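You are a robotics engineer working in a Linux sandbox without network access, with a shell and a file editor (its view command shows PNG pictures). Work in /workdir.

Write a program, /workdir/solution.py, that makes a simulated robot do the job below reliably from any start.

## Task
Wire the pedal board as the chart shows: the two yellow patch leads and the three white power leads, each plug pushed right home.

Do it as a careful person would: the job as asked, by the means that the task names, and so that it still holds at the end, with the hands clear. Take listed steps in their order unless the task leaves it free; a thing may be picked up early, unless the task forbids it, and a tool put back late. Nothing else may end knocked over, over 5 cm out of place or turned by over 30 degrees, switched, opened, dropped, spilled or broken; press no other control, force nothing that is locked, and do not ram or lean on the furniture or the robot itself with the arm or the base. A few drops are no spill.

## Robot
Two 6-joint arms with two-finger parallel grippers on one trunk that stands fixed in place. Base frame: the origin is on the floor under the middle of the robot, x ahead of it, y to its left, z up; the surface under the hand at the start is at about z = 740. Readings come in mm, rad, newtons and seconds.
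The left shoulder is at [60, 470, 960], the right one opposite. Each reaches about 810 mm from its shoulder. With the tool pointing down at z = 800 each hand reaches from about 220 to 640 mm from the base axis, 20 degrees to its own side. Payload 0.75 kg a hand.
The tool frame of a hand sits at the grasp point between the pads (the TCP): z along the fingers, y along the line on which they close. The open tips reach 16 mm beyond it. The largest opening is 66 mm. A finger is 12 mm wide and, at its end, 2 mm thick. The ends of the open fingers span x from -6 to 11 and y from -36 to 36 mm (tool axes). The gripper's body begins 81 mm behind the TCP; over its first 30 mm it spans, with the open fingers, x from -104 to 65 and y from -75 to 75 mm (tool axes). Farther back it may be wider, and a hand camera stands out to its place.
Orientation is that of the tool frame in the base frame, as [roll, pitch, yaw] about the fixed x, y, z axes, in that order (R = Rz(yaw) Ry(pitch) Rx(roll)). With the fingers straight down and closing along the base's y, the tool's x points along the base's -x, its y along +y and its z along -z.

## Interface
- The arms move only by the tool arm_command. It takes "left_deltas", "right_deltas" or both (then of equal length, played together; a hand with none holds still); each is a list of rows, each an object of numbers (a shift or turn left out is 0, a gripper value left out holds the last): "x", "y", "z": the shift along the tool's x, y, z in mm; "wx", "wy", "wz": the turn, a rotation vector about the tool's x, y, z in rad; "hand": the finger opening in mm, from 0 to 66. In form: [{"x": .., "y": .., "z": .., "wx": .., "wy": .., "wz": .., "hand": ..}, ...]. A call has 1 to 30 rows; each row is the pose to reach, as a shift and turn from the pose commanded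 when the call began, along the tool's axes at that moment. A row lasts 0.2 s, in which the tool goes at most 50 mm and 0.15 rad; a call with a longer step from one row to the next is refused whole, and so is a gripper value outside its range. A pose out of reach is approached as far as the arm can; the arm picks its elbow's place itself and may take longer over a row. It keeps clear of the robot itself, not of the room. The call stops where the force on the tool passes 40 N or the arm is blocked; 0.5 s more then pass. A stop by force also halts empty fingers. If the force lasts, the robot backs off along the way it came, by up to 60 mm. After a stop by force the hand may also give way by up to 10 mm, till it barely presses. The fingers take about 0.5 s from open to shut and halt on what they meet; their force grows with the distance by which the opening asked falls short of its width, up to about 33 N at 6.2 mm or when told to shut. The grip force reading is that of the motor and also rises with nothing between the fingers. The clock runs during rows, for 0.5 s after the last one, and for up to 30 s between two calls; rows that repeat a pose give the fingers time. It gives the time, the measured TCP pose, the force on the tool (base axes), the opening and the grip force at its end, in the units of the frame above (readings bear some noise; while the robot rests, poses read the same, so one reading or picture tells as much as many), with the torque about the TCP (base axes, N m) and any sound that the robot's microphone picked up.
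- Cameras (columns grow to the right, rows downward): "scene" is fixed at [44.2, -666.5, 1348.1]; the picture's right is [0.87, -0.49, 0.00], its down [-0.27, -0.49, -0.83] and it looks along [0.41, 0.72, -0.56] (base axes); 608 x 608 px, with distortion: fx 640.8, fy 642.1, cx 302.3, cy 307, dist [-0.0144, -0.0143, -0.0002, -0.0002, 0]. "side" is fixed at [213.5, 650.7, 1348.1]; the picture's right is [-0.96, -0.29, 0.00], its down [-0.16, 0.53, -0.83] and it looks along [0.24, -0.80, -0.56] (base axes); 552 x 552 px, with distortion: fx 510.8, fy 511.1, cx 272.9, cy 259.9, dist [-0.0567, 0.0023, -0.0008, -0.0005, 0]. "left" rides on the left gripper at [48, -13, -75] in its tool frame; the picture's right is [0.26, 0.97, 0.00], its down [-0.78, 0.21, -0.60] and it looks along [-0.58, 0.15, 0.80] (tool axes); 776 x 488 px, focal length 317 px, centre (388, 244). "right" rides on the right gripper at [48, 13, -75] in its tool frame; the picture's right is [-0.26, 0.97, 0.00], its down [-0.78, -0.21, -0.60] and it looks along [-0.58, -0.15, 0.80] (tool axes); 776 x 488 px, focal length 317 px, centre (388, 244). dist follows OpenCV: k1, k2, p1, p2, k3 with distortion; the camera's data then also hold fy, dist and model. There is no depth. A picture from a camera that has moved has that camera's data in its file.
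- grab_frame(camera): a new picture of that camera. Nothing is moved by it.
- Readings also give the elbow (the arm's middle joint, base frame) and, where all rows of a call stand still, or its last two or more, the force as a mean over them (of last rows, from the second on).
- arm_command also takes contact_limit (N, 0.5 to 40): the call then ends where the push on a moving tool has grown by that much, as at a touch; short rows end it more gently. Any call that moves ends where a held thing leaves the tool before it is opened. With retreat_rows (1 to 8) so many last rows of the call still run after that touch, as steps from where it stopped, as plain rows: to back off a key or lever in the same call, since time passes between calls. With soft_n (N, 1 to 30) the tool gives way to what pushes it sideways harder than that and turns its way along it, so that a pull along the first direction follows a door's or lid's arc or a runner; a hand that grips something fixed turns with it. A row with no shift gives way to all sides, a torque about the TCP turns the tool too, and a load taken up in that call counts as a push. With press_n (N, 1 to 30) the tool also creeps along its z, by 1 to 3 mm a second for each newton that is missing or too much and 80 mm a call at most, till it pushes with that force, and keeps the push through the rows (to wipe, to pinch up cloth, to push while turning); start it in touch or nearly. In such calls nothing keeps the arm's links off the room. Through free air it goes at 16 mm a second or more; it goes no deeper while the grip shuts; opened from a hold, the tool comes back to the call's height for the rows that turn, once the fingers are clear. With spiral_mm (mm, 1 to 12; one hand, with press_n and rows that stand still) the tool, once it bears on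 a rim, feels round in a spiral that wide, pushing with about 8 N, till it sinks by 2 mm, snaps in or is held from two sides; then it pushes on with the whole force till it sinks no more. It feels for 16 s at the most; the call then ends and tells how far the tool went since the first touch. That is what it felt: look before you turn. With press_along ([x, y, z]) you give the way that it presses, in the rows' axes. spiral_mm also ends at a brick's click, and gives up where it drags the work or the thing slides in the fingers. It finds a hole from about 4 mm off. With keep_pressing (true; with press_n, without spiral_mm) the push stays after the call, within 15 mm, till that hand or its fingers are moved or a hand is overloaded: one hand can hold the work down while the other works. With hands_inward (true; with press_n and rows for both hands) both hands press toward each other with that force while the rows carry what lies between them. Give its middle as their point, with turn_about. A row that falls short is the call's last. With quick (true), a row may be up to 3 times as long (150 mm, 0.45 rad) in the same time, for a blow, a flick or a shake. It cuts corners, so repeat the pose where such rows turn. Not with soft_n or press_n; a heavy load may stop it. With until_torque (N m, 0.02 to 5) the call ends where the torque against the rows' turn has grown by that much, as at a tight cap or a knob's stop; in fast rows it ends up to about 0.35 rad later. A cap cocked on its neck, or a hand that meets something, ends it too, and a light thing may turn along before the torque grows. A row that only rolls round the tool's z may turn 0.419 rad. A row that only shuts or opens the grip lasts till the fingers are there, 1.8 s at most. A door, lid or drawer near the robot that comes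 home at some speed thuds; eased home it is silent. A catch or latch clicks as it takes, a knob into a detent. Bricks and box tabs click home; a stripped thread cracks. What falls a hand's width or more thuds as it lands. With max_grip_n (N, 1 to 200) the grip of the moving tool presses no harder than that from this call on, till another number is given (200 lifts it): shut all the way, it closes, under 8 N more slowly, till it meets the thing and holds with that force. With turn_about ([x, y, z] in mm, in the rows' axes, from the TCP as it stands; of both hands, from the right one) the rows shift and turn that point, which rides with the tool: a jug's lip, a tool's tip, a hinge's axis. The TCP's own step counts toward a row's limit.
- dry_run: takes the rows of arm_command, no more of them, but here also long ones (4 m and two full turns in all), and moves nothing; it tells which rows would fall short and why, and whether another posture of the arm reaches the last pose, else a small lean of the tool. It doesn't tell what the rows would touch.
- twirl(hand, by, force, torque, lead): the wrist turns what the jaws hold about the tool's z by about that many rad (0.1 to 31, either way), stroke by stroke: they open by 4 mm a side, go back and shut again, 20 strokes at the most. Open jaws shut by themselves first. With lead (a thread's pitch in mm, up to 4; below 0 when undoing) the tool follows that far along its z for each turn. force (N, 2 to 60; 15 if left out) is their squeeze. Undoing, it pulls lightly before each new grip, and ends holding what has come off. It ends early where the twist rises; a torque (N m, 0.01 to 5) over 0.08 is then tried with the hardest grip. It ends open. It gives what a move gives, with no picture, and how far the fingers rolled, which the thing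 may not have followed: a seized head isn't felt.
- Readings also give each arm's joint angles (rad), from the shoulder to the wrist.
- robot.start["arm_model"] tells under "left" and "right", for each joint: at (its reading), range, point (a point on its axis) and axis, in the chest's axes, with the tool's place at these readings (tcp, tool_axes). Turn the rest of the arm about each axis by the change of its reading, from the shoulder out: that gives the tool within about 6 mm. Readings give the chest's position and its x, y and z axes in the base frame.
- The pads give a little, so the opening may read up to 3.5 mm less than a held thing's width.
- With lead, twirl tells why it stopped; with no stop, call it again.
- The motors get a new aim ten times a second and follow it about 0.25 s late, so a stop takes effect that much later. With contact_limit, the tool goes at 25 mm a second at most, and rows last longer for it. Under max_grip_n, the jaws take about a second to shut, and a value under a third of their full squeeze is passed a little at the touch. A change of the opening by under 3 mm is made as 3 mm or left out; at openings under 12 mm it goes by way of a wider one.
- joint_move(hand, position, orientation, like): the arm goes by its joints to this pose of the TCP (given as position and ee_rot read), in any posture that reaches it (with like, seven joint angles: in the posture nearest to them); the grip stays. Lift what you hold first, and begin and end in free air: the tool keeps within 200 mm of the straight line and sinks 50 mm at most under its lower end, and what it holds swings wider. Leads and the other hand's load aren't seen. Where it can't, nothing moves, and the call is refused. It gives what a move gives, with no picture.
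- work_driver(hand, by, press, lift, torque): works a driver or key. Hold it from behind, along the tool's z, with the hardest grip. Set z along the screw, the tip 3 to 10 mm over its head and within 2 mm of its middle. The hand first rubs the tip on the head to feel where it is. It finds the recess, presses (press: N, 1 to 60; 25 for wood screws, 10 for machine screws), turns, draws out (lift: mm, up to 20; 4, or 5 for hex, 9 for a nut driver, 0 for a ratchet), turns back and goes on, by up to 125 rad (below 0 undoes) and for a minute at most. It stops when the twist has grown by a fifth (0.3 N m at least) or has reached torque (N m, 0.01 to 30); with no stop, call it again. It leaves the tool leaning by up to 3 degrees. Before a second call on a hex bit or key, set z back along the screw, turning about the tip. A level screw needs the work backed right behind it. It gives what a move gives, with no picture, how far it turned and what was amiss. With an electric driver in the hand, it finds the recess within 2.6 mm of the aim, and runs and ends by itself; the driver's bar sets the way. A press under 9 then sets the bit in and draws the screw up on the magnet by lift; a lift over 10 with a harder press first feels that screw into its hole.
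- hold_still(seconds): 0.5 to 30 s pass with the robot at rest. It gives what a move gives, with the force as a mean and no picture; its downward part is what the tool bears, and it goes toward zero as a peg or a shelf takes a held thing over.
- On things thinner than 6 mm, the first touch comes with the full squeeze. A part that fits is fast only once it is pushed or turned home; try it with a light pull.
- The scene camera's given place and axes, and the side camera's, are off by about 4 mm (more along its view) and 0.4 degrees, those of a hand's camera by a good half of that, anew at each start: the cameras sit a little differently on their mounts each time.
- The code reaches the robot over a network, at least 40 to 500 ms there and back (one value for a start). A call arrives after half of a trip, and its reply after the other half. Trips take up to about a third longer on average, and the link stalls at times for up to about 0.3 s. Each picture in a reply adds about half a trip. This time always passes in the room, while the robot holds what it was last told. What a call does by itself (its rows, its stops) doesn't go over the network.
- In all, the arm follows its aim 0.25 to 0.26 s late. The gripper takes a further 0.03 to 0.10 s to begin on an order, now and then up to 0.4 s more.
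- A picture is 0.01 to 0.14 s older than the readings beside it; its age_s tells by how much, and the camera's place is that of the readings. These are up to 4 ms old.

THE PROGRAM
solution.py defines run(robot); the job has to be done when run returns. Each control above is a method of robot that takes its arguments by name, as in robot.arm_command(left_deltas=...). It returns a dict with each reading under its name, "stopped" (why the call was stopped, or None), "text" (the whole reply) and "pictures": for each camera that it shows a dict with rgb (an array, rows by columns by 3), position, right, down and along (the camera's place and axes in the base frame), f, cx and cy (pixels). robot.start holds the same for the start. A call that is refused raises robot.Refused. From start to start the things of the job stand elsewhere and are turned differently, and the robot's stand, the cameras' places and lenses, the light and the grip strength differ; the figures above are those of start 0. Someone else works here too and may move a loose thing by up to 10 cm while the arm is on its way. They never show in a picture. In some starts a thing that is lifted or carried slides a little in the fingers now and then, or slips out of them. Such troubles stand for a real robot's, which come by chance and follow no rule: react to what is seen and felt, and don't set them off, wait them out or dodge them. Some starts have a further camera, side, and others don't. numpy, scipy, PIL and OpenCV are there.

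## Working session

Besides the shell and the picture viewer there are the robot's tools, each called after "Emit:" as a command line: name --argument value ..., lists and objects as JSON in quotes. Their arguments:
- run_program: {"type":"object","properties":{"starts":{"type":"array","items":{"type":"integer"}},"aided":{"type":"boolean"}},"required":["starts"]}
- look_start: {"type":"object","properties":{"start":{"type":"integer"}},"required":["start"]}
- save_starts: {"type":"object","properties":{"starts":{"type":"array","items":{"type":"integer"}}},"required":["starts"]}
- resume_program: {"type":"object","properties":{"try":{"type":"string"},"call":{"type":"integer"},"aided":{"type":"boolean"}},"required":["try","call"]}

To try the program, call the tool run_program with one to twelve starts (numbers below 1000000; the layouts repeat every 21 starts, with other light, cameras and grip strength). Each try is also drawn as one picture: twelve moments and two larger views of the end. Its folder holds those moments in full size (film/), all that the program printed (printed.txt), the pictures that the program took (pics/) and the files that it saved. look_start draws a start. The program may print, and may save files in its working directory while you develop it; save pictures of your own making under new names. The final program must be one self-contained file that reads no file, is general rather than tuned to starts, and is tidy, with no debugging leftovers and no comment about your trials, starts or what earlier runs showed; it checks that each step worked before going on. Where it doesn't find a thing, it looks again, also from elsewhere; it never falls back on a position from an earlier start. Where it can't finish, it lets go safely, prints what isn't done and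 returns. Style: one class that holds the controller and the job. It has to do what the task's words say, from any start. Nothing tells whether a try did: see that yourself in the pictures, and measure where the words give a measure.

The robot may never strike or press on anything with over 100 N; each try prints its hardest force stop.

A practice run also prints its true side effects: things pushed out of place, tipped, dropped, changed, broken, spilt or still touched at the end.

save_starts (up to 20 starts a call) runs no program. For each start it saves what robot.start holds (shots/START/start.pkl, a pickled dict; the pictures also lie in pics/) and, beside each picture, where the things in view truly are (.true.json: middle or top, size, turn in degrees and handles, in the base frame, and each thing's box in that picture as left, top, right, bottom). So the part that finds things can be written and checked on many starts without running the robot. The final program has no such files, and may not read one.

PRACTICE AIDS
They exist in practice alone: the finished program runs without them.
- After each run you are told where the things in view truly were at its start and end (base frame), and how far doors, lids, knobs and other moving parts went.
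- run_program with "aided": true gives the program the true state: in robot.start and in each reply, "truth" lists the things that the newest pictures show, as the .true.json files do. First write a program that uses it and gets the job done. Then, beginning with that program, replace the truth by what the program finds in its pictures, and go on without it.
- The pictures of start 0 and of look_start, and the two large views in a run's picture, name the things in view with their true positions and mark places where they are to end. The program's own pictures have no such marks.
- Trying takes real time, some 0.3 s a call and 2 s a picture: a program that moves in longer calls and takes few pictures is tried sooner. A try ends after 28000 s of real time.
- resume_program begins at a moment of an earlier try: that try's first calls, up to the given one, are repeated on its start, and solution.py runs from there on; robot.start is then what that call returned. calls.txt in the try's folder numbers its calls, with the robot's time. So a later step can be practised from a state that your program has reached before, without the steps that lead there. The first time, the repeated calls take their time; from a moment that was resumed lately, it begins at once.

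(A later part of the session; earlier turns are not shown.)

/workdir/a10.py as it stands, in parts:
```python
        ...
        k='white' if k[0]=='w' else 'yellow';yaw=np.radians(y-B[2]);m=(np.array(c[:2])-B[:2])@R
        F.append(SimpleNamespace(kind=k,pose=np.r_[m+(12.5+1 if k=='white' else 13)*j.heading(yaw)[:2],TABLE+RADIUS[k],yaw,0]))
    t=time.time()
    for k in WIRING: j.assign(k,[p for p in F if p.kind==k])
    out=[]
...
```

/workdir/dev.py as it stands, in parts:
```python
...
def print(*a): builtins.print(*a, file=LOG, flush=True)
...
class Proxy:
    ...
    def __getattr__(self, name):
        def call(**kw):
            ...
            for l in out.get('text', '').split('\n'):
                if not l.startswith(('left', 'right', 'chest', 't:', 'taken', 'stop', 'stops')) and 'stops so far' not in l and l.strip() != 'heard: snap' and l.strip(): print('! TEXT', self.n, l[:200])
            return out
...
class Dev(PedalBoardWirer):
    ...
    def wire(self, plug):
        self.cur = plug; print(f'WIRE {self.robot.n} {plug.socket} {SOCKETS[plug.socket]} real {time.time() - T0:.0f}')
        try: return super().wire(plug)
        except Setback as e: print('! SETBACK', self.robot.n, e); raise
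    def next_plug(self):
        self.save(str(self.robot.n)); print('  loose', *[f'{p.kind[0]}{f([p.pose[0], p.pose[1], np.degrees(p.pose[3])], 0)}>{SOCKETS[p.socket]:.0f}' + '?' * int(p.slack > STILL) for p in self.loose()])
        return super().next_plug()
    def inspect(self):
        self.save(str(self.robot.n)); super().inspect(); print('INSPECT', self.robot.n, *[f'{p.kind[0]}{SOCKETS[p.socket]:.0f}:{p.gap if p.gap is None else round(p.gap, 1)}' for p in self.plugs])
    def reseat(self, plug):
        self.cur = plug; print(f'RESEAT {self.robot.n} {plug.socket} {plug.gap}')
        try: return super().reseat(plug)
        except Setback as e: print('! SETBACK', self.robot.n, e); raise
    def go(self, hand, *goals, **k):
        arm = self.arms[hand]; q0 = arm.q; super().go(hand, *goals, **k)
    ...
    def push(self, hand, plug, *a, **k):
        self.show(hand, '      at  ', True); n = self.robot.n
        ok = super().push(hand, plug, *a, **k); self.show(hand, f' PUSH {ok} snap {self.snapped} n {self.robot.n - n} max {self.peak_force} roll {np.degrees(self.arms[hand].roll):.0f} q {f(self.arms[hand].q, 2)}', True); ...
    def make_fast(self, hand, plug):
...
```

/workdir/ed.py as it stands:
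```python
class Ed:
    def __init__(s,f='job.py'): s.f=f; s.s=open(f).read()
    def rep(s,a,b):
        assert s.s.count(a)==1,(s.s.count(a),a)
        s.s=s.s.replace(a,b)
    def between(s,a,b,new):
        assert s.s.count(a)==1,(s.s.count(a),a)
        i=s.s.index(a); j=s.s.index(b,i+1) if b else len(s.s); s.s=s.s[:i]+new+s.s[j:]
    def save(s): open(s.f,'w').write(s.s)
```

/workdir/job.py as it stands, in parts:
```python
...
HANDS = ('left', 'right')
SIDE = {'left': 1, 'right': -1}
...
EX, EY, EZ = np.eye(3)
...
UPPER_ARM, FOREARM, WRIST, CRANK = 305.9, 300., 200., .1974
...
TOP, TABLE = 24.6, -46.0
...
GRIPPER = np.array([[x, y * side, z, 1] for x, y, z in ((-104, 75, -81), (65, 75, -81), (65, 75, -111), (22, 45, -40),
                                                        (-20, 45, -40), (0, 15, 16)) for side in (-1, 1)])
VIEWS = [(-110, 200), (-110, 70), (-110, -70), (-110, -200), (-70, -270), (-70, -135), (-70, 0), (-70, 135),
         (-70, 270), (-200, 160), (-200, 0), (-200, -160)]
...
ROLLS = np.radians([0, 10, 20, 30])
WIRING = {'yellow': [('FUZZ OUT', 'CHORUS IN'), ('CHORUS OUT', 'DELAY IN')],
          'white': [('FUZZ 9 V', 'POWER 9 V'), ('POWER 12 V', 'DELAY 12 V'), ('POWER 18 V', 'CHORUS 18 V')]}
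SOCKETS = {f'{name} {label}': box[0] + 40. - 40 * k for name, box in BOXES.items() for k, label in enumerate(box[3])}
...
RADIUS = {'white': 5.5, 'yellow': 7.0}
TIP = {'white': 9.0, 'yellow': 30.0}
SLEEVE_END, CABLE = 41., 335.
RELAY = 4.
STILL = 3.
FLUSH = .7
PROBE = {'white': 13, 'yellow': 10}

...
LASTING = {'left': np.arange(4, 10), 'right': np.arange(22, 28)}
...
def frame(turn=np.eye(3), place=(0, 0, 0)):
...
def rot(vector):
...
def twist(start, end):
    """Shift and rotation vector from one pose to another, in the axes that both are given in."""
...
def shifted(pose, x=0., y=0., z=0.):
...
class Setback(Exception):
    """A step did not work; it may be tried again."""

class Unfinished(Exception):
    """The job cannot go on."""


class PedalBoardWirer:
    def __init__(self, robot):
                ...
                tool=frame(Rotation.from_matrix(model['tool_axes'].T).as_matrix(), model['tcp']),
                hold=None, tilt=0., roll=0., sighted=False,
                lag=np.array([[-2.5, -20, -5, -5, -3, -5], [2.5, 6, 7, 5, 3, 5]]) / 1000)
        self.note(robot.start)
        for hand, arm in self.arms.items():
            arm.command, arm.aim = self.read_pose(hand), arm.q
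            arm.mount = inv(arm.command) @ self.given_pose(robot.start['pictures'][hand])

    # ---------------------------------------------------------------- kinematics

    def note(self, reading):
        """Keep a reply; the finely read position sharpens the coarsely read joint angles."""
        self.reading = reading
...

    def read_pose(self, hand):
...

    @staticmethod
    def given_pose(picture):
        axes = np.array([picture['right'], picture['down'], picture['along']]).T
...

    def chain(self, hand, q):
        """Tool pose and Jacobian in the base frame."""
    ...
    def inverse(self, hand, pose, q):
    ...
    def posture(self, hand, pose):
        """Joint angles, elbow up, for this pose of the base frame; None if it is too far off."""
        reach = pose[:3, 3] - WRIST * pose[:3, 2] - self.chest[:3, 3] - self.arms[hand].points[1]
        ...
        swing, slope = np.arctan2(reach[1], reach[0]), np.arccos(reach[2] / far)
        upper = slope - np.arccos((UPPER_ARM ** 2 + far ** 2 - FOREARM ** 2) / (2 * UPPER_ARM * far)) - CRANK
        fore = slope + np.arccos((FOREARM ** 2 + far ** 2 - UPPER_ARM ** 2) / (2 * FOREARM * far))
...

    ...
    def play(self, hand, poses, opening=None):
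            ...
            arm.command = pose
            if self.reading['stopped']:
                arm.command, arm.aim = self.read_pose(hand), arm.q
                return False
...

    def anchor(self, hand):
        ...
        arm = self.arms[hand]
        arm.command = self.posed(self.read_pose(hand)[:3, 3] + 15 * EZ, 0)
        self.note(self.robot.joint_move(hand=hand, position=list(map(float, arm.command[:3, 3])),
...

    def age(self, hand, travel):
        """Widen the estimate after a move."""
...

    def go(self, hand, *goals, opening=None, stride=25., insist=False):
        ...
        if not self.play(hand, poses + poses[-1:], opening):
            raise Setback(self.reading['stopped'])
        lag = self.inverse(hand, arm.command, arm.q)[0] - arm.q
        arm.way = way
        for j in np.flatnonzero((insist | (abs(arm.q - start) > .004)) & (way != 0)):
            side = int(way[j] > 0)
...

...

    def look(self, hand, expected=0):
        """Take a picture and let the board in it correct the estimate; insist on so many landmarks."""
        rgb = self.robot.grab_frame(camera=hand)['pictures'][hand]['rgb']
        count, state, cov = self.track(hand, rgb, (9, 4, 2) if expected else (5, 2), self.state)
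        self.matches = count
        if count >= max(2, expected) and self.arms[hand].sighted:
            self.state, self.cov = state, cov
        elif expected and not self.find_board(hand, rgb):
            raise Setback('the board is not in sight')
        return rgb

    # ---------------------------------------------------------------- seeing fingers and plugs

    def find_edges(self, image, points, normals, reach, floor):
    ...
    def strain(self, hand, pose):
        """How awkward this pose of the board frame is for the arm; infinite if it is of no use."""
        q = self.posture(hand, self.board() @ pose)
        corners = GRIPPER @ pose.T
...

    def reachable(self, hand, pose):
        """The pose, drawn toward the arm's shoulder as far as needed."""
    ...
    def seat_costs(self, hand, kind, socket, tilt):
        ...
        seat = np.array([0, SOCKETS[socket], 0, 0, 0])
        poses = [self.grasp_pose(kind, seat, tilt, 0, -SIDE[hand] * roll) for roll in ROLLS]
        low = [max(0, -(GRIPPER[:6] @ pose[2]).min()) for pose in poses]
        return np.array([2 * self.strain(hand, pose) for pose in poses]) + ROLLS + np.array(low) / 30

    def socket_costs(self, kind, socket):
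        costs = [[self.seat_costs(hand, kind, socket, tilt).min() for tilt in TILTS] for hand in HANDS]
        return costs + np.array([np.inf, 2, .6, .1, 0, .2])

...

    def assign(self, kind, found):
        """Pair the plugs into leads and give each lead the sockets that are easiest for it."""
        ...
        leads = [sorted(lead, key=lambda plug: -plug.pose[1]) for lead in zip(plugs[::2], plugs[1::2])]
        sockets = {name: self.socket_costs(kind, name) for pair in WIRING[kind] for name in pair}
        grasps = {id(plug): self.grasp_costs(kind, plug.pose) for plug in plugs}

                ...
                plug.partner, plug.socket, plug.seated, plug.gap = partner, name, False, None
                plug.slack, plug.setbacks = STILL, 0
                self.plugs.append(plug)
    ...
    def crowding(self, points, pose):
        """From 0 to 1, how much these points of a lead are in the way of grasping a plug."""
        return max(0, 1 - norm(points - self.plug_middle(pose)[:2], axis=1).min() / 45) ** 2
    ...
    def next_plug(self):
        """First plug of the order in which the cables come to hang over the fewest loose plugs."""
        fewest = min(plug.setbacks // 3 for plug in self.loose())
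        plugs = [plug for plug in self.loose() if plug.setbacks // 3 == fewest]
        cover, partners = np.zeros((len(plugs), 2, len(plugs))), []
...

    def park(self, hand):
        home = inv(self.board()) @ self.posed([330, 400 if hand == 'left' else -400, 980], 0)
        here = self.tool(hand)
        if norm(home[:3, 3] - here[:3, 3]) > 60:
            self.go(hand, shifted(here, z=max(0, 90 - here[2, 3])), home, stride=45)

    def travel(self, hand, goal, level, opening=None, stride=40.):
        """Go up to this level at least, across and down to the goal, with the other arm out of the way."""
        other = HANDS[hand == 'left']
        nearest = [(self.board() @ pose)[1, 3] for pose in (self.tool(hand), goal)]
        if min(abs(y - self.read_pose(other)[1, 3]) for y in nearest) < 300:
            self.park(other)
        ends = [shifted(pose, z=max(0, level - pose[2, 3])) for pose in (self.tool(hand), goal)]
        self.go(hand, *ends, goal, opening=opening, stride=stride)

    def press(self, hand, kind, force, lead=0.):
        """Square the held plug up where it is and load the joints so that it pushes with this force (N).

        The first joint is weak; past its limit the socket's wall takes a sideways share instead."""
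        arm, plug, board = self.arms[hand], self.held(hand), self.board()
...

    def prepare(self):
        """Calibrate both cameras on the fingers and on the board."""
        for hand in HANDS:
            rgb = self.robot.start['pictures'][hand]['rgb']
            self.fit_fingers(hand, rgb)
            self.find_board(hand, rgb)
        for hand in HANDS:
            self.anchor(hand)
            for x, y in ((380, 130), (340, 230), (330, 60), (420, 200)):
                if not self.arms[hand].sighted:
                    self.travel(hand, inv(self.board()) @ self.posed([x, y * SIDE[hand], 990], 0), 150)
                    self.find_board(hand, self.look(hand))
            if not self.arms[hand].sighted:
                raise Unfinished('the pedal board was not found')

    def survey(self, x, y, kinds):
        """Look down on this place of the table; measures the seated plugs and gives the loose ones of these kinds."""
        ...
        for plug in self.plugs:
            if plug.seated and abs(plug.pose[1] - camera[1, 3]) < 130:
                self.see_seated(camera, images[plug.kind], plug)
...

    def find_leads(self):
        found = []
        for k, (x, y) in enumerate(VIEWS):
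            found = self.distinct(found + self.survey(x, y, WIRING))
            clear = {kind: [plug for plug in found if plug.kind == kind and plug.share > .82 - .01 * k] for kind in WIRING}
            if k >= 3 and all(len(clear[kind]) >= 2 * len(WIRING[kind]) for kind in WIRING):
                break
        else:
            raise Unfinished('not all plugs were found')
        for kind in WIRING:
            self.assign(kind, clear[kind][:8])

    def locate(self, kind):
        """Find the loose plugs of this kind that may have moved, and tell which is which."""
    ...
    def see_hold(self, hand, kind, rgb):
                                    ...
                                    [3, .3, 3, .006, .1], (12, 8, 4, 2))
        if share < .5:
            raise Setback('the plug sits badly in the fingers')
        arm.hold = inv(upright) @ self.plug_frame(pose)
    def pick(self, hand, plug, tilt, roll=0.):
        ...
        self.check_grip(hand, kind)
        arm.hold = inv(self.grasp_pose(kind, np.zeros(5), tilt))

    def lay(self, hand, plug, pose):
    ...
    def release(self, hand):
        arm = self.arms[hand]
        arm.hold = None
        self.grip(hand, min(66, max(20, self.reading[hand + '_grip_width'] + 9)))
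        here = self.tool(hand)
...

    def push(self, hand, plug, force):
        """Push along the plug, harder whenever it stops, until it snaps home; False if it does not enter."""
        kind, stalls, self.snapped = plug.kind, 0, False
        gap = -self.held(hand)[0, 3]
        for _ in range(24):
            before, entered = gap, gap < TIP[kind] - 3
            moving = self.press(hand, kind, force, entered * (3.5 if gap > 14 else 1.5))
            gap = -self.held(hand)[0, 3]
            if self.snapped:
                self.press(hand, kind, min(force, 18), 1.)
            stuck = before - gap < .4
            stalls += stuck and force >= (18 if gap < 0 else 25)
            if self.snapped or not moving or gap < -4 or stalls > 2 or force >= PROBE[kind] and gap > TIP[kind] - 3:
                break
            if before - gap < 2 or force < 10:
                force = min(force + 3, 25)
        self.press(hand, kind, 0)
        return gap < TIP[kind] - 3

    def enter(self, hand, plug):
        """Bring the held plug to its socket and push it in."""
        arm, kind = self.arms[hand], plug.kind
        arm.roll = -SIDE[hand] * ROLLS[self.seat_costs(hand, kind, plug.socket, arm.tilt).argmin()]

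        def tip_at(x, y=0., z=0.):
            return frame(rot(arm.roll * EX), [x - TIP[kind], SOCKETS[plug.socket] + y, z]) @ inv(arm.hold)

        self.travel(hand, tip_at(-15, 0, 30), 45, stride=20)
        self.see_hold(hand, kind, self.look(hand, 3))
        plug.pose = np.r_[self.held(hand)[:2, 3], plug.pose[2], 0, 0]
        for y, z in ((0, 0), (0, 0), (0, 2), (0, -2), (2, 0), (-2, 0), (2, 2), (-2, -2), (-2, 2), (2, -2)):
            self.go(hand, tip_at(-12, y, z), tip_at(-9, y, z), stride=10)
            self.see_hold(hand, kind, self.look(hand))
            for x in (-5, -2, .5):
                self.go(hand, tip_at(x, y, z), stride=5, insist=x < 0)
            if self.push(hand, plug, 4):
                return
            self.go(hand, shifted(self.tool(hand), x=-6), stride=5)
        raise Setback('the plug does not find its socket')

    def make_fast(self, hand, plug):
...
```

```bash
cd /workdir && cp job.py old/job_v3.py && cat > e1.py <<'EOF'
from ed import Ed
e=Ed()
e.between("VIEWS = [","WIRING = {",'''VIEWS = [(-145, 200), (-145, 70), (-145, -70), (-145, -200), (-100, -270), (-90, -135), (-90, 0), (-90, 135),
         (-100, 270), (-210, 160), (-210, 0), (-210, -160)]
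TILTS = np.radians([0, 10, 20, 30, 40, 50])
ROLLS = np.radians([0, -10, 10, -20, 20, -30, 30])
AIMS = [(0, 0), (0, 0), (0, 2), (0, -2), (2, 0), (-2, 0), (2, 2), (-2, -2), (-2, 2), (2, -2)]
''')
e.rep("FLUSH = .7\n","FLUSH = .5\n")
e.rep("hold=None, tilt=0., roll=0., sighted=False,","plug=None, hold=None, tilt=0., roll=0., sighted=False, fixed=False, anchored=False,")
e.rep("lag=np.array([[-2.5, -20, -5, -5, -3, -5], [2.5, 6, 7, 5, 3, 5]]) / 1000)","lag=np.array([[-2.5, -31, -14.5, -4.5, -1.5, -5], [1.5, -5, -3.5, 1.5, 3.5, 2.5]]) / 1000)")
e.between('''        """Joint angles, elbow up, for this pose of the base frame''',"        upper = slope -",'''        """Joint angles, elbow up, for this pose of the board frame; the arm is stretched if it is too far off."""
        pose, side = self.board() @ pose, SIDE[hand]
        reach = pose[:3, 3] - WRIST * pose[:3, 2] - self.chest[:3, 3] - self.arms[hand].points[1]
        swing, slope = np.arctan2(reach[1], reach[0]), np.arccos(reach[2] / norm(reach))
        far = min(norm(reach), UPPER_ARM + FOREARM - 1)
''')
e.rep('''                arm.command, arm.aim = self.read_pose(hand), arm.q
                return False
        return True
''','''                arm.command, arm.aim = self.read_pose(hand), arm.q
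                return False
            if 'out of reach' in self.reading['text']:
                arm.command, arm.aim, arm.anchored = self.read_pose(hand), arm.q, False
                raise Setback('the arm cannot follow')
        return True
''')
e.between("        arm.command = self.posed(self.read_pose(hand)[:3, 3] + 15","    def age(",'''        goal = shifted(self.read_pose(hand), z=15)
        self.note(self.robot.joint_move(hand=hand, position=list(map(float, goal[:3, 3])),
                                        orientation=list(self.reading[hand + '_ee_rot']),
                                        like=list(self.reading[hand + '_joint angles'])))
        arm.command, arm.aim, arm.anchored = goal, self.inverse(hand, goal, arm.q)[0], True

''')
e.rep('''            raise Setback(self.reading['stopped'])
''','''            raise Setback(self.reading['stopped'])
        if norm(twist(self.tool(hand), here)[:3]) > 25:
            raise Setback('the arm did not get there')
''')
e.between("    def look(self","    # ---------------------------------------------------------------- seeing fingers",'''    def look(self, hand, expected=0):
        """Take a picture and let the board in it correct the estimate; under so many landmarks, search for it."""
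        arm, rgb = self.arms[hand], self.robot.grab_frame(camera=hand)['pictures'][hand]['rgb']
        count, state, cov = self.track(hand, rgb, (9, 4, 2) if expected else (5, 2), self.state)
        self.matches = count
        arm.fixed = count >= max(2, expected) and arm.sighted
        if arm.fixed:
            self.state, self.cov = state, cov
        elif expected:
            arm.fixed = self.find_board(hand, rgb)
        return rgb

''')
e.between("        q = self.posture(hand, self.board() @ pose)","    def reachable(",'''        q, corners = self.posture(hand, pose) - self.state[LASTING[hand]], GRIPPER @ pose.T
        hits = ((corners[:, 0] > -3) & (corners[:, 2] < 45) & (abs(corners[:, 1]) < 280)).any()
        if hits or corners[:6, 2].min() < TABLE + 5:
            return np.inf
        if q[1] > 1.17 or q[2] < .42 or abs(q[3]) > 2.2 or q[4] < .24 or abs(q[5]) > 2.9:
            return np.inf
        excess = np.maximum(0, [q[1] - 1.05, .9 - q[2], q[3], .5 - q[4]])
        return excess ** 2 @ [60, 4, .5, 12]

''')
e.rep("poses = [self.grasp_pose(kind, seat, tilt, 0, -SIDE[hand] * roll) for roll in ROLLS]","poses = [self.grasp_pose(kind, seat, tilt, 0, roll) for roll in ROLLS]")
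e.rep("for pose in poses]) + ROLLS + np.array(low) / 30","for pose in poses]) + abs(ROLLS) + np.array(low) / 30")
e.rep("[np.inf, 2, .6, .1, 0, .2])","[np.inf, 2, .6, .1, 0, .5])")
e.between("    def assign(","        sockets = {name:",'''    def pair(self, kind, found):
        """The likeliest leads among these plugs, each with its left plug first, and the worst mismatch."""
        def mismatch(a, b):
            gap = b.pose[:3] - a.pose[:3]
            return abs(norm(gap) - 48) + abs(gap @ self.heading(a.pose[3])) + 50 * (1 - np.cos(a.pose[3] - b.pose[3]))

        plugs = [plug for plug in found if plug.kind == kind and plug.share > .75][:8]
        table = {(i, k): mismatch(plugs[i], plugs[k]) for i, k in permutations(range(len(plugs)), 2)}
        ways = [list(zip(order[::2], order[1::2])) for order in permutations(range(len(plugs)), 2 * len(WIRING[kind]))]
        if not ways:
            return None, np.inf
        best = min(ways, key=lambda way: sum(map(table.get, way)))
        return [sorted((plugs[i], plugs[k]), key=lambda plug: -plug.pose[1]) for i, k in best], max(map(table.get, best))

    def assign(self, kind, leads):
        """Give each lead the sockets that are easiest for it."""
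''')
e.rep("grasps = {id(plug): self.grasp_costs(kind, plug.pose) for plug in plugs}","grasps = {id(plug): self.grasp_costs(kind, plug.pose) for lead in leads for plug in lead}")
e.between('''        """From 0 to 1, how much''',"    @staticmethod\n    def home(",'''        """How much these points of a lead are in the way of grasping and lifting a plug; 1 is right over it."""
        body, pin = (norm(points - (pose[:3] + ahead * self.heading(pose[3]))[:2], axis=1).min() for ahead in (-13, 12))
        return max(max(0, 1 - body / 45) ** 2, .5 * max(0, 1 - pin / 35) ** 2)

''')
e.between("        ends = [shifted(pose, z=max(0, level","    def press(",'''        start, end = (shifted(pose, z=max(0, level - pose[2, 3])) for pose in (self.tool(hand), goal))
        first, last = self.posture(hand, start), self.posture(hand, end)
        path = [start]
        for t in np.linspace(0, 1, int(abs(last - first)[3:].max() / .2) + 2)[1:-1]:
            turn = (inv(self.board()) @ self.chain(hand, first + (last - first) * t)[0])[:3, :3]
            path.append(frame(turn, start[:3, 3] + (end[:3, 3] - start[:3, 3]) * t))
        self.go(hand, *path, end, goal, opening=opening, stride=stride)

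''')
e.rep('''        """Go up to this level at least, across and down to the goal, with the other arm out of the way."""''','''        """Go up to this level at least, across and down to the goal, with the other arm out of the way.

        The tool turns as it would with evenly moving joints, which keeps the wrist from straightening."""''')
e.between("    def park(","    def travel(",'''    def park(self, hand):
        home = inv(self.board()) @ self.posed([330, 400 * SIDE[hand], 980], 0)
        if norm(home[:3, 3] - self.tool(hand)[:3, 3]) > 60:
            self.sweep(hand, home, 90)

''')
e.between("    def travel(","        start, end = (shifted",'''    def travel(self, hand, goal, level, opening=None, stride=40.):
        """Sweep to the goal with the other arm out of the way."""
        other = HANDS[hand == 'left']
        ends = [(self.board() @ pose)[1, 3] for pose in (self.tool(hand), goal)]
        if min(SIDE[hand] * (y - self.read_pose(other)[1, 3]) for y in ends) < 300:
            self.park(other)
        self.sweep(hand, goal, level, opening, stride)

    def sweep(self, hand, goal, level, opening=None, stride=45.):
        """Go up to this level at least, across and down to the goal.

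        The tool turns as it would with evenly moving joints, which keeps the wrist from straightening."""
''')
e.rep("if plug.seated and abs(plug.pose[1] - camera[1, 3]) < 130:","if plug.seated and self.arms[hand].fixed and abs(plug.pose[1] - camera[1, 3]) < 130:")
e.between("    def find_leads(","    def locate(",'''    def find_leads(self):
        found = []
        for k, (x, y) in enumerate(VIEWS):
            found = self.distinct(found + self.survey(x, y, WIRING))
            leads, mismatches = zip(*(self.pair(kind, found) for kind in WIRING))
            if k >= 3 and max(mismatches) < 15:
                break
        if None in leads:
            raise Setback('not all plugs were found')
        for kind, some in zip(WIRING, leads):
            self.assign(kind, some)

''')
e.rep("        if share < .5:\n            raise Setback('the plug sits badly","        if share < .5 or abs(pose[4]) > .25:\n            raise Setback('the plug sits badly")
e.rep('''        arm.hold = inv(self.grasp_pose(kind, np.zeros(5), tilt))
''','''        arm.plug, arm.hold = plug, inv(self.grasp_pose(kind, np.zeros(5), tilt))

    def draw_back(self, hand, way, up=0.):
        """Pull the held plug back along its own length."""
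        self.go(hand, shifted(self.tool(hand), *(up * EZ - way * self.held(hand)[:3, 0])), stride=12)
''')
e.rep("        arm.hold = None\n        self.grip(hand, min(66","        arm.plug = arm.hold = None\n        self.grip(hand, min(66")
e.between("    def push(",None,'''    def push(self, hand, plug, force):
        """Push along the plug, harder whenever it stops, until it snaps home; False if it does not enter."""
        kind, self.snapped = plug.kind, False
        gap = -self.held(hand)[0, 3]
        for _ in range(26):
            before, entered = gap, gap < TIP[kind] - 3
            moving = self.press(hand, kind, force, entered * (3.5 if gap > 14 else 1.5))
            gap = -self.held(hand)[0, 3]
            if self.snapped:
                self.press(hand, kind, min(force, 18), 1.)
            if self.snapped or not moving or gap < -4 or force >= PROBE[kind] and gap > TIP[kind] - 3:
                break
            if before - gap < (2 if force < 25 else .7) or force < 10:
                force += 3
            if force > (31 if TIP[kind] - 6 > gap > 1 else 22):
                break
        self.press(hand, kind, 0)
        return self.snapped or gap < TIP[kind] - 3

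    def make_fast(self, hand, plug):
        """Unless it has snapped in, see how far the held plug stands out and push again; True once it is home."""
        for _ in range(2):
            if self.snapped:
                break
            self.doubt_board(1.5)
            self.see_hold(hand, plug.kind, self.look(hand))
            gap = FLUSH - self.held(hand)[0, 3]
            if not .5 < gap < TIP[plug.kind] - 3:
                return gap <= .5
            self.push(hand, plug, 13)
        return self.snapped

    def tip_at(self, hand, x, y=0., z=0.):
        """Tool pose that brings the tip of the held plug to this place before its socket."""
        arm = self.arms[hand]
        return frame(rot(arm.roll * EX), [x - TIP[arm.plug.kind], SOCKETS[arm.plug.socket] + y, z]) @ inv(arm.hold)

    def insert(self, hand, plug):
        """Aim the held plug at its socket and push it home."""
        for y, z in AIMS:
            self.go(hand, self.tip_at(hand, -12, y, z), self.tip_at(hand, -9, y, z), stride=10)
            self.see_hold(hand, plug.kind, self.look(hand))
            for x in (-5, -2, .5):
                self.go(hand, self.tip_at(hand, x, y, z), stride=5, insist=x < 0)
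            if self.push(hand, plug, 4) and self.make_fast(hand, plug):
                return
            self.draw_back(hand, self.held(hand)[0, 3] + TIP[plug.kind] + 5)
        raise Setback('the plug does not go into its socket')

    def best_roll(self, hand, plug, tilt):
        return ROLLS[self.seat_costs(hand, plug.kind, plug.socket, tilt).argmin()]

    def leave_seated(self, hand, plug):
        plug.seated, plug.pose, plug.gap = True, self.home(plug), None
        self.release(hand)

    def wire(self, plug):
        """Take the plug to its socket, or to a place from where an arm can."""
        if plug.slack > STILL:
            raise Setback('the plug is not to be seen')
        grasps, sockets = self.grasp_costs(plug.kind, plug.pose), self.socket_costs(plug.kind, plug.socket)
        costs, stage = grasps + sockets, None
        if costs.min() > sockets.min() + RELAY:
            spot, carry = self.staging(plug, grasps, sockets)
            if spot is not None:
                stage, costs = spot, carry
        if np.isinf(costs.min()):
            raise Setback('the plug is out of reach')
        side, k = np.unravel_index(costs.argmin(), costs.shape)
        hand = HANDS[side]
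        plug.slack, plug.partner.slack = 30, 60
        self.pick(hand, plug, TILTS[k])
        self.draw_back(hand, TIP[plug.kind] + 3, 5)
        if stage is not None:
            return self.lay(hand, plug, stage)
        self.arms[hand].roll = self.best_roll(hand, plug, TILTS[k])
        self.travel(hand, self.tip_at(hand, -15, 0, 30), 45, stride=20)
        self.see_hold(hand, plug.kind, self.look(hand, 3))
        self.insert(hand, plug)
        self.leave_seated(hand, plug)

    def reseat(self, plug):
        """Take hold of a plug that stands out of its socket and push it home."""
        costs = self.socket_costs(plug.kind, plug.socket)
        side, k = np.unravel_index(costs.argmin(), costs.shape)
        hand, plug.pose = HANDS[side], self.home(plug) + [FLUSH - (plug.gap or 0), 0, 0, 0, 0]
        try:
            self.pick(hand, plug, TILTS[k], self.best_roll(hand, plug, TILTS[k]))
        except Setback:
            if plug.gap is None:
                plug.seated, plug.slack, plug.pose = False, 80, np.r_[-60, plug.pose[1], TABLE, 0, 0]
            raise
        plug.seated = self.snapped = False
        if not self.make_fast(hand, plug):
            self.draw_back(hand, self.held(hand)[0, 3] + TIP[plug.kind] + 5)
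            self.insert(hand, plug)
        self.leave_seated(hand, plug)

    def put_down(self, hand):
        """Lay the held plug on a free place of the table."""
        arm = self.arms[hand]
        plug, arm.plug, here = arm.plug, None, self.held(hand)
        plug.slack, plug.pose = 80, np.r_[min(-50, here[0, 3]), here[1, 3], TABLE + RADIUS[plug.kind], 0, 0]
        if self.reading[hand + '_grip_width'] > 5:
            self.draw_back(hand, max(0, here[0, 3] + TIP[plug.kind] + 25))
            grasps = np.full((len(HANDS), len(TILTS)), np.inf)
            grasps[HANDS.index(hand), abs(TILTS - arm.tilt).argmin()] = 0
            spot = self.staging(plug, grasps, self.socket_costs(plug.kind, plug.socket))[0]
            self.lay(hand, plug, plug.pose if spot is None else spot)

    def recover(self):
        """Put down whatever is held and lift the hands."""
        for hand, arm in self.arms.items():
            if arm.plug is not None:
                self.put_down(hand)
            if arm.hold is not None or self.tool(hand)[2, 3] < 45:
                self.release(hand)
            if not arm.anchored:
                self.anchor(hand)

    def undone(self):
        return [plug for plug in self.plugs if not plug.seated or plug.gap is None or plug.gap > 1.1]

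    def advance(self):
        """Do the next step of the job; False when nothing is left to do."""
        self.recover()
        if not self.plugs:
            self.prepare()
            self.find_leads()
        for kind in WIRING:
            self.locate(kind)
        if not self.loose():
            self.inspect()
        if not self.undone():
            return False
        plug = self.next_plug() if self.loose() else min(self.undone(), key=lambda plug: plug.turns)
        plug.turns += 1
        self.reseat(plug) if plug.seated else self.wire(plug)
        return True

    def attempt(self, step, *arguments):
        """Carry out a step; None if it met with a setback."""
        try:
            return step(*arguments)
        except (Setback, self.robot.Refused) as why:
            print('Setback:', why)
            return None

    def run(self):
        for _ in range(STEPS):
            if self.attempt(self.advance) is False:
                break
        for _ in range(2):
            self.attempt(self.recover)
            for hand in HANDS:
                self.attempt(self.park, hand)
        if not self.plugs:
            print('Not done: the board or its leads were not found.')
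        for plug in self.undone():
            print(f'Not done: the {plug.kind} plug of {plug.socket} is not known to be home.')
''')
e.rep("plug.slack, plug.setbacks = STILL, 0","plug.slack, plug.turns = STILL, 0")
e.rep("fewest = min(plug.setbacks // 3 for plug in self.loose())","fewest = min(plug.turns // 3 for plug in self.loose())")
e.rep("if plug.setbacks // 3 == fewest]","if plug.turns // 3 == fewest]")
e.rep("RELAY = 4.\n","RELAY = 4.\nSTEPS = 36\n")
e.between("    def prepare(","    def survey(",'''    def prepare(self):
        """Calibrate both cameras on the fingers and on the board."""
        for hand, arm in self.arms.items():
            for x, y in ((None, None), (380, 130), (340, 230), (330, 60), (420, 200)):
                if x is not None and not arm.sighted:
                    self.travel(hand, inv(self.board()) @ self.posed([x, y * SIDE[hand], 990], 0), 150)
                if not arm.sighted:
                    rgb = self.look(hand)
                    self.fit_fingers(hand, rgb)
                    self.find_board(hand, rgb)
            if not arm.sighted:
                raise Setback('the pedal board was not found')

''')
e.between("class Unfinished","class PedalBoardWirer","")
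e.save()
EOF
python3 e1.py && sed -i 's/for k in WIRING: j.assign(k,\[p for p in F if p.kind==k\])/for k in WIRING: j.assign(k,j.pair(k,F)[0])/; s/pose=np.r_\[m+/share=1,pose=np.r_[m+/; s/{k}{r}/{k}{np.degrees(ROLLS[r]):+.0f}/' a10.py && time python3 a10.py | sed 's/+0//g'
```

```text
0 0.8s y-125>-155R4 y-80>-105R4 w5>-65R4 w52>25L4-10 y96>-25L4-20 y144>155L4 w189>105L4 w237>195L4 w-208>65R4+20 w-256>-195R2/1.3
1 0.8s y-120>-155R3 y-73>-105R4 w-34>-65R4 w14>25L4 y60>-25L4-20 y102>155L4 w164>105L4!0.2 w209>195L4 w-214>65R4+10 w-260>-195R4-10
2 0.8s y-149>-155R4 y-101>-105R4 w-34>-65R4 w14>25L4 y89>-25L4-10 y137>155L4 w200>105L4 w248>195L4 w-246>65R4+20 w-294>-195R4
3 0.8s y-137>-155R4 y-95>-105R4 w-30>-65R4 w18>25L4 y114>-25R4 y159>155L4 w210>105L4 w254>195L4 w-188>65R3+10/1.0 w-234>-195R1/2.1
4 0.9s y-136>-155L3 y-98>-105L4 w-18>-65L4 w31>25L4 y68>-25L4 y115>155L4+20 w174>105L1/2.4 w217>195L1/2.3 w-197>65RELAY(inf)[-130. -200.] w-242>-195R4
5 1.0s y-142>-155R4 y-95>-105R4 w-3>25L4 w-52>-65L4 y54>-25L4 y99>155L4 w171>105L1/2.0!0.2 w213>195L1/2.1 w-202>65RELAY(inf)[-160.  -80.] w-248>-195R4
6 0.8s y-112>-155R2 y-73>-105R2 w-30>-65R4 w15>25R4 y83>-25R4 y130>155L4 w134>195L3!0.4 w90>105L3 w-187>65R4 w-223>-195R4-10
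7 1.0s y-151>-155R4 y-104>-105R4 w186>195L4+10 w138>105L4+10 w-48>-65L4 w-1>25L4 y92>155L4+10 y43>-25L4 w-216>65RELAY(inf)[-160.  -80.] w-254>-195R2
8 1.0s y-129>-155R4 y-82>-105R4 w-12>-65R4 w31>25L4 y84>-25R4 y132>155L4 w230>105L4 w278>195L4 w-184>65R2+30/1.8 w-225>-195R2/1.3
9 1.0s w164>105L4+10 w211>195L3+20/1.0 y62>155L4+10 y14>-25L4 w-40>25L4!0.4 w-88>-65L4 y-161>-105L4 y-205>-155R4 w-280>65RELAY(inf)[-160. -185.] w-328>-195R4
10 1.0s y-108>-105L4 y-154>-155R4 w-34>-65L4 w7>25L4 w-204>65RELAY(inf)[-70. -20.] w-254>-195R4 y85>-25L4 y125>155L4+10 w165>105L4+10!0.6 w213>195L4+10
11 0.8s y-58>-105L4 w5>-65L2 w50>25L2/1.1 w-159>65L4 y-102>-155R4!0.1 w-208>-195R4 y103>-25L4 y138>155L4+10 w189>105L4+10 w237>195L2/1.2
12 0.8s y-125>-105R4 y-167>-155R4 w-6>25R4+10 w-49>-65R4 y80>-25R4 y126>155L4 w242>105L4 w286>195L4 w-221>65R4+20 w-269>-195R4
13 0.8s w24>25L4 w-177>65L4 y-128>-155R4 y-85>-105L4-10 w-20>-65L4 w-221>-195R4 y97>-25L4 y143>155L3 w243>105L4 w290>195L4+10
14 1.0s y-114>-105L4 y-161>-155R4+10 w-47>-65L4 w1>25L4 y40>-25L2/1.3!0.1 y82>155L1/2.0 w158>105L1/2.1 w204>195L1/2.1 w-242>65RELAY(inf)[-160.  -80.] w-284>-195R2+10
15 0.8s y-117>-155R4 y-69>-105R4 w-27>-65R4 w21>25R4 y98>-25L3-30 y145>155L4 w179>105L4 w221>195L2/1.1 w-190>65R4+10 w-238>-195R4-10
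16 0.8s y21>-25L4 w-24>25L3!0.7 y68>155L4+20 w-72>-65L4 y-113>-105L4 y-161>-155L4 w193>105L1/2.0 w241>195L1/2.0 w-220>65L4+10 w-266>-195R4
17 0.8s w-39>25R4+10 w-85>-65R4 y73>-25L4-10 y119>155L4 y-129>-105R4 w-168>65R3+30 y-169>-155R4!0.1 w-214>-195R4 w221>105L4 w269>195L2/1.0
18 0.8s y-59>-155R4 y-11>-105L4-10 w153>195L1/2.1 w108>105L3 w-43>-65L4 w5>25L4 y75>-25L2!0.1 y117>155L2/1.1!0.4 w-170>65L4!0.6 w-214>-195R4
19 1.1s y-152>-155R4 y-106>-105R4 w162>105L4 y83>155L4!0.2 w210>195L4+10 w-47>-65L4 y37>-25L4 w1>25L4!0.1 w-204>65RELAY(inf)[-160.   -5.] w-252>-195R4
20 0.8s y-75>-105R4 w-26>-65R4 w21>25R4 y81>-25R4 y124>155L4 w-167>65R4+10 y-123>-155R4!0.2 w-215>-195R4-10 w187>105L4 w233>195L4
real	0m20.403s
user	0m20.153s
sys	0m0.347s
```

```bash
cd /workdir && cat > e2.py <<'EOF'
from ed import Ed
e=Ed()
e.between("            if self.reading['stopped']:\n                arm.command","        return True\n\n    def anchor",'''            if self.reading['stopped'] or 'out of reach' in self.reading['text']:
                arm.command, arm.aim, arm.anchored = self.read_pose(hand), arm.q, False
                return False
''')
e.rep("raise Setback(self.reading['stopped'])","raise Setback(self.reading['stopped'] or 'the arm cannot follow')")
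e.save()
d=Ed('dev.py')
d.rep("if not l.startswith(('left', 'right', 'chest', 't:', 'taken', 'stop', 'stops')) and","if (not l.startswith(('left', 'right', 'chest', 't:', 'taken', 'stop', 'stops')) or 'reach' in l or ' hand' in l) and")
d.rep('''        try: return super().wire(plug)
        except Setback as e: print('! SETBACK', self.robot.n, e); raise
''','''        return super().wire(plug)
    def attempt(self, step, *a):
        def inner():
            try: return step(*a)
            except (Setback, self.robot.Refused) as e:
                print('! SETBACK', self.robot.n, [fr.name for fr in traceback.extract_tb(e.__traceback__)][1:][-5:]); raise
        return super().attempt(inner)
''')
d.rep('''        try: return super().reseat(plug)
        except Setback as e: print('! SETBACK', self.robot.n, e); raise
''','''        return super().reseat(plug)
''')
d.between("    def enter(","    def push(","")
d.between("    def make_fast(","    peak_force = 0",'''    def make_fast(self, hand, plug):
        ok = super().make_fast(hand, plug)
        if not self.snapped: print(f' FAST {self.robot.n} {ok}')
        return ok
''')
d.save()
EOF
python3 e2.py && cat job.py dev.py > solution.py && python3 -c "import solution" && rm -f log.txt
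```

```text
(no output)
```

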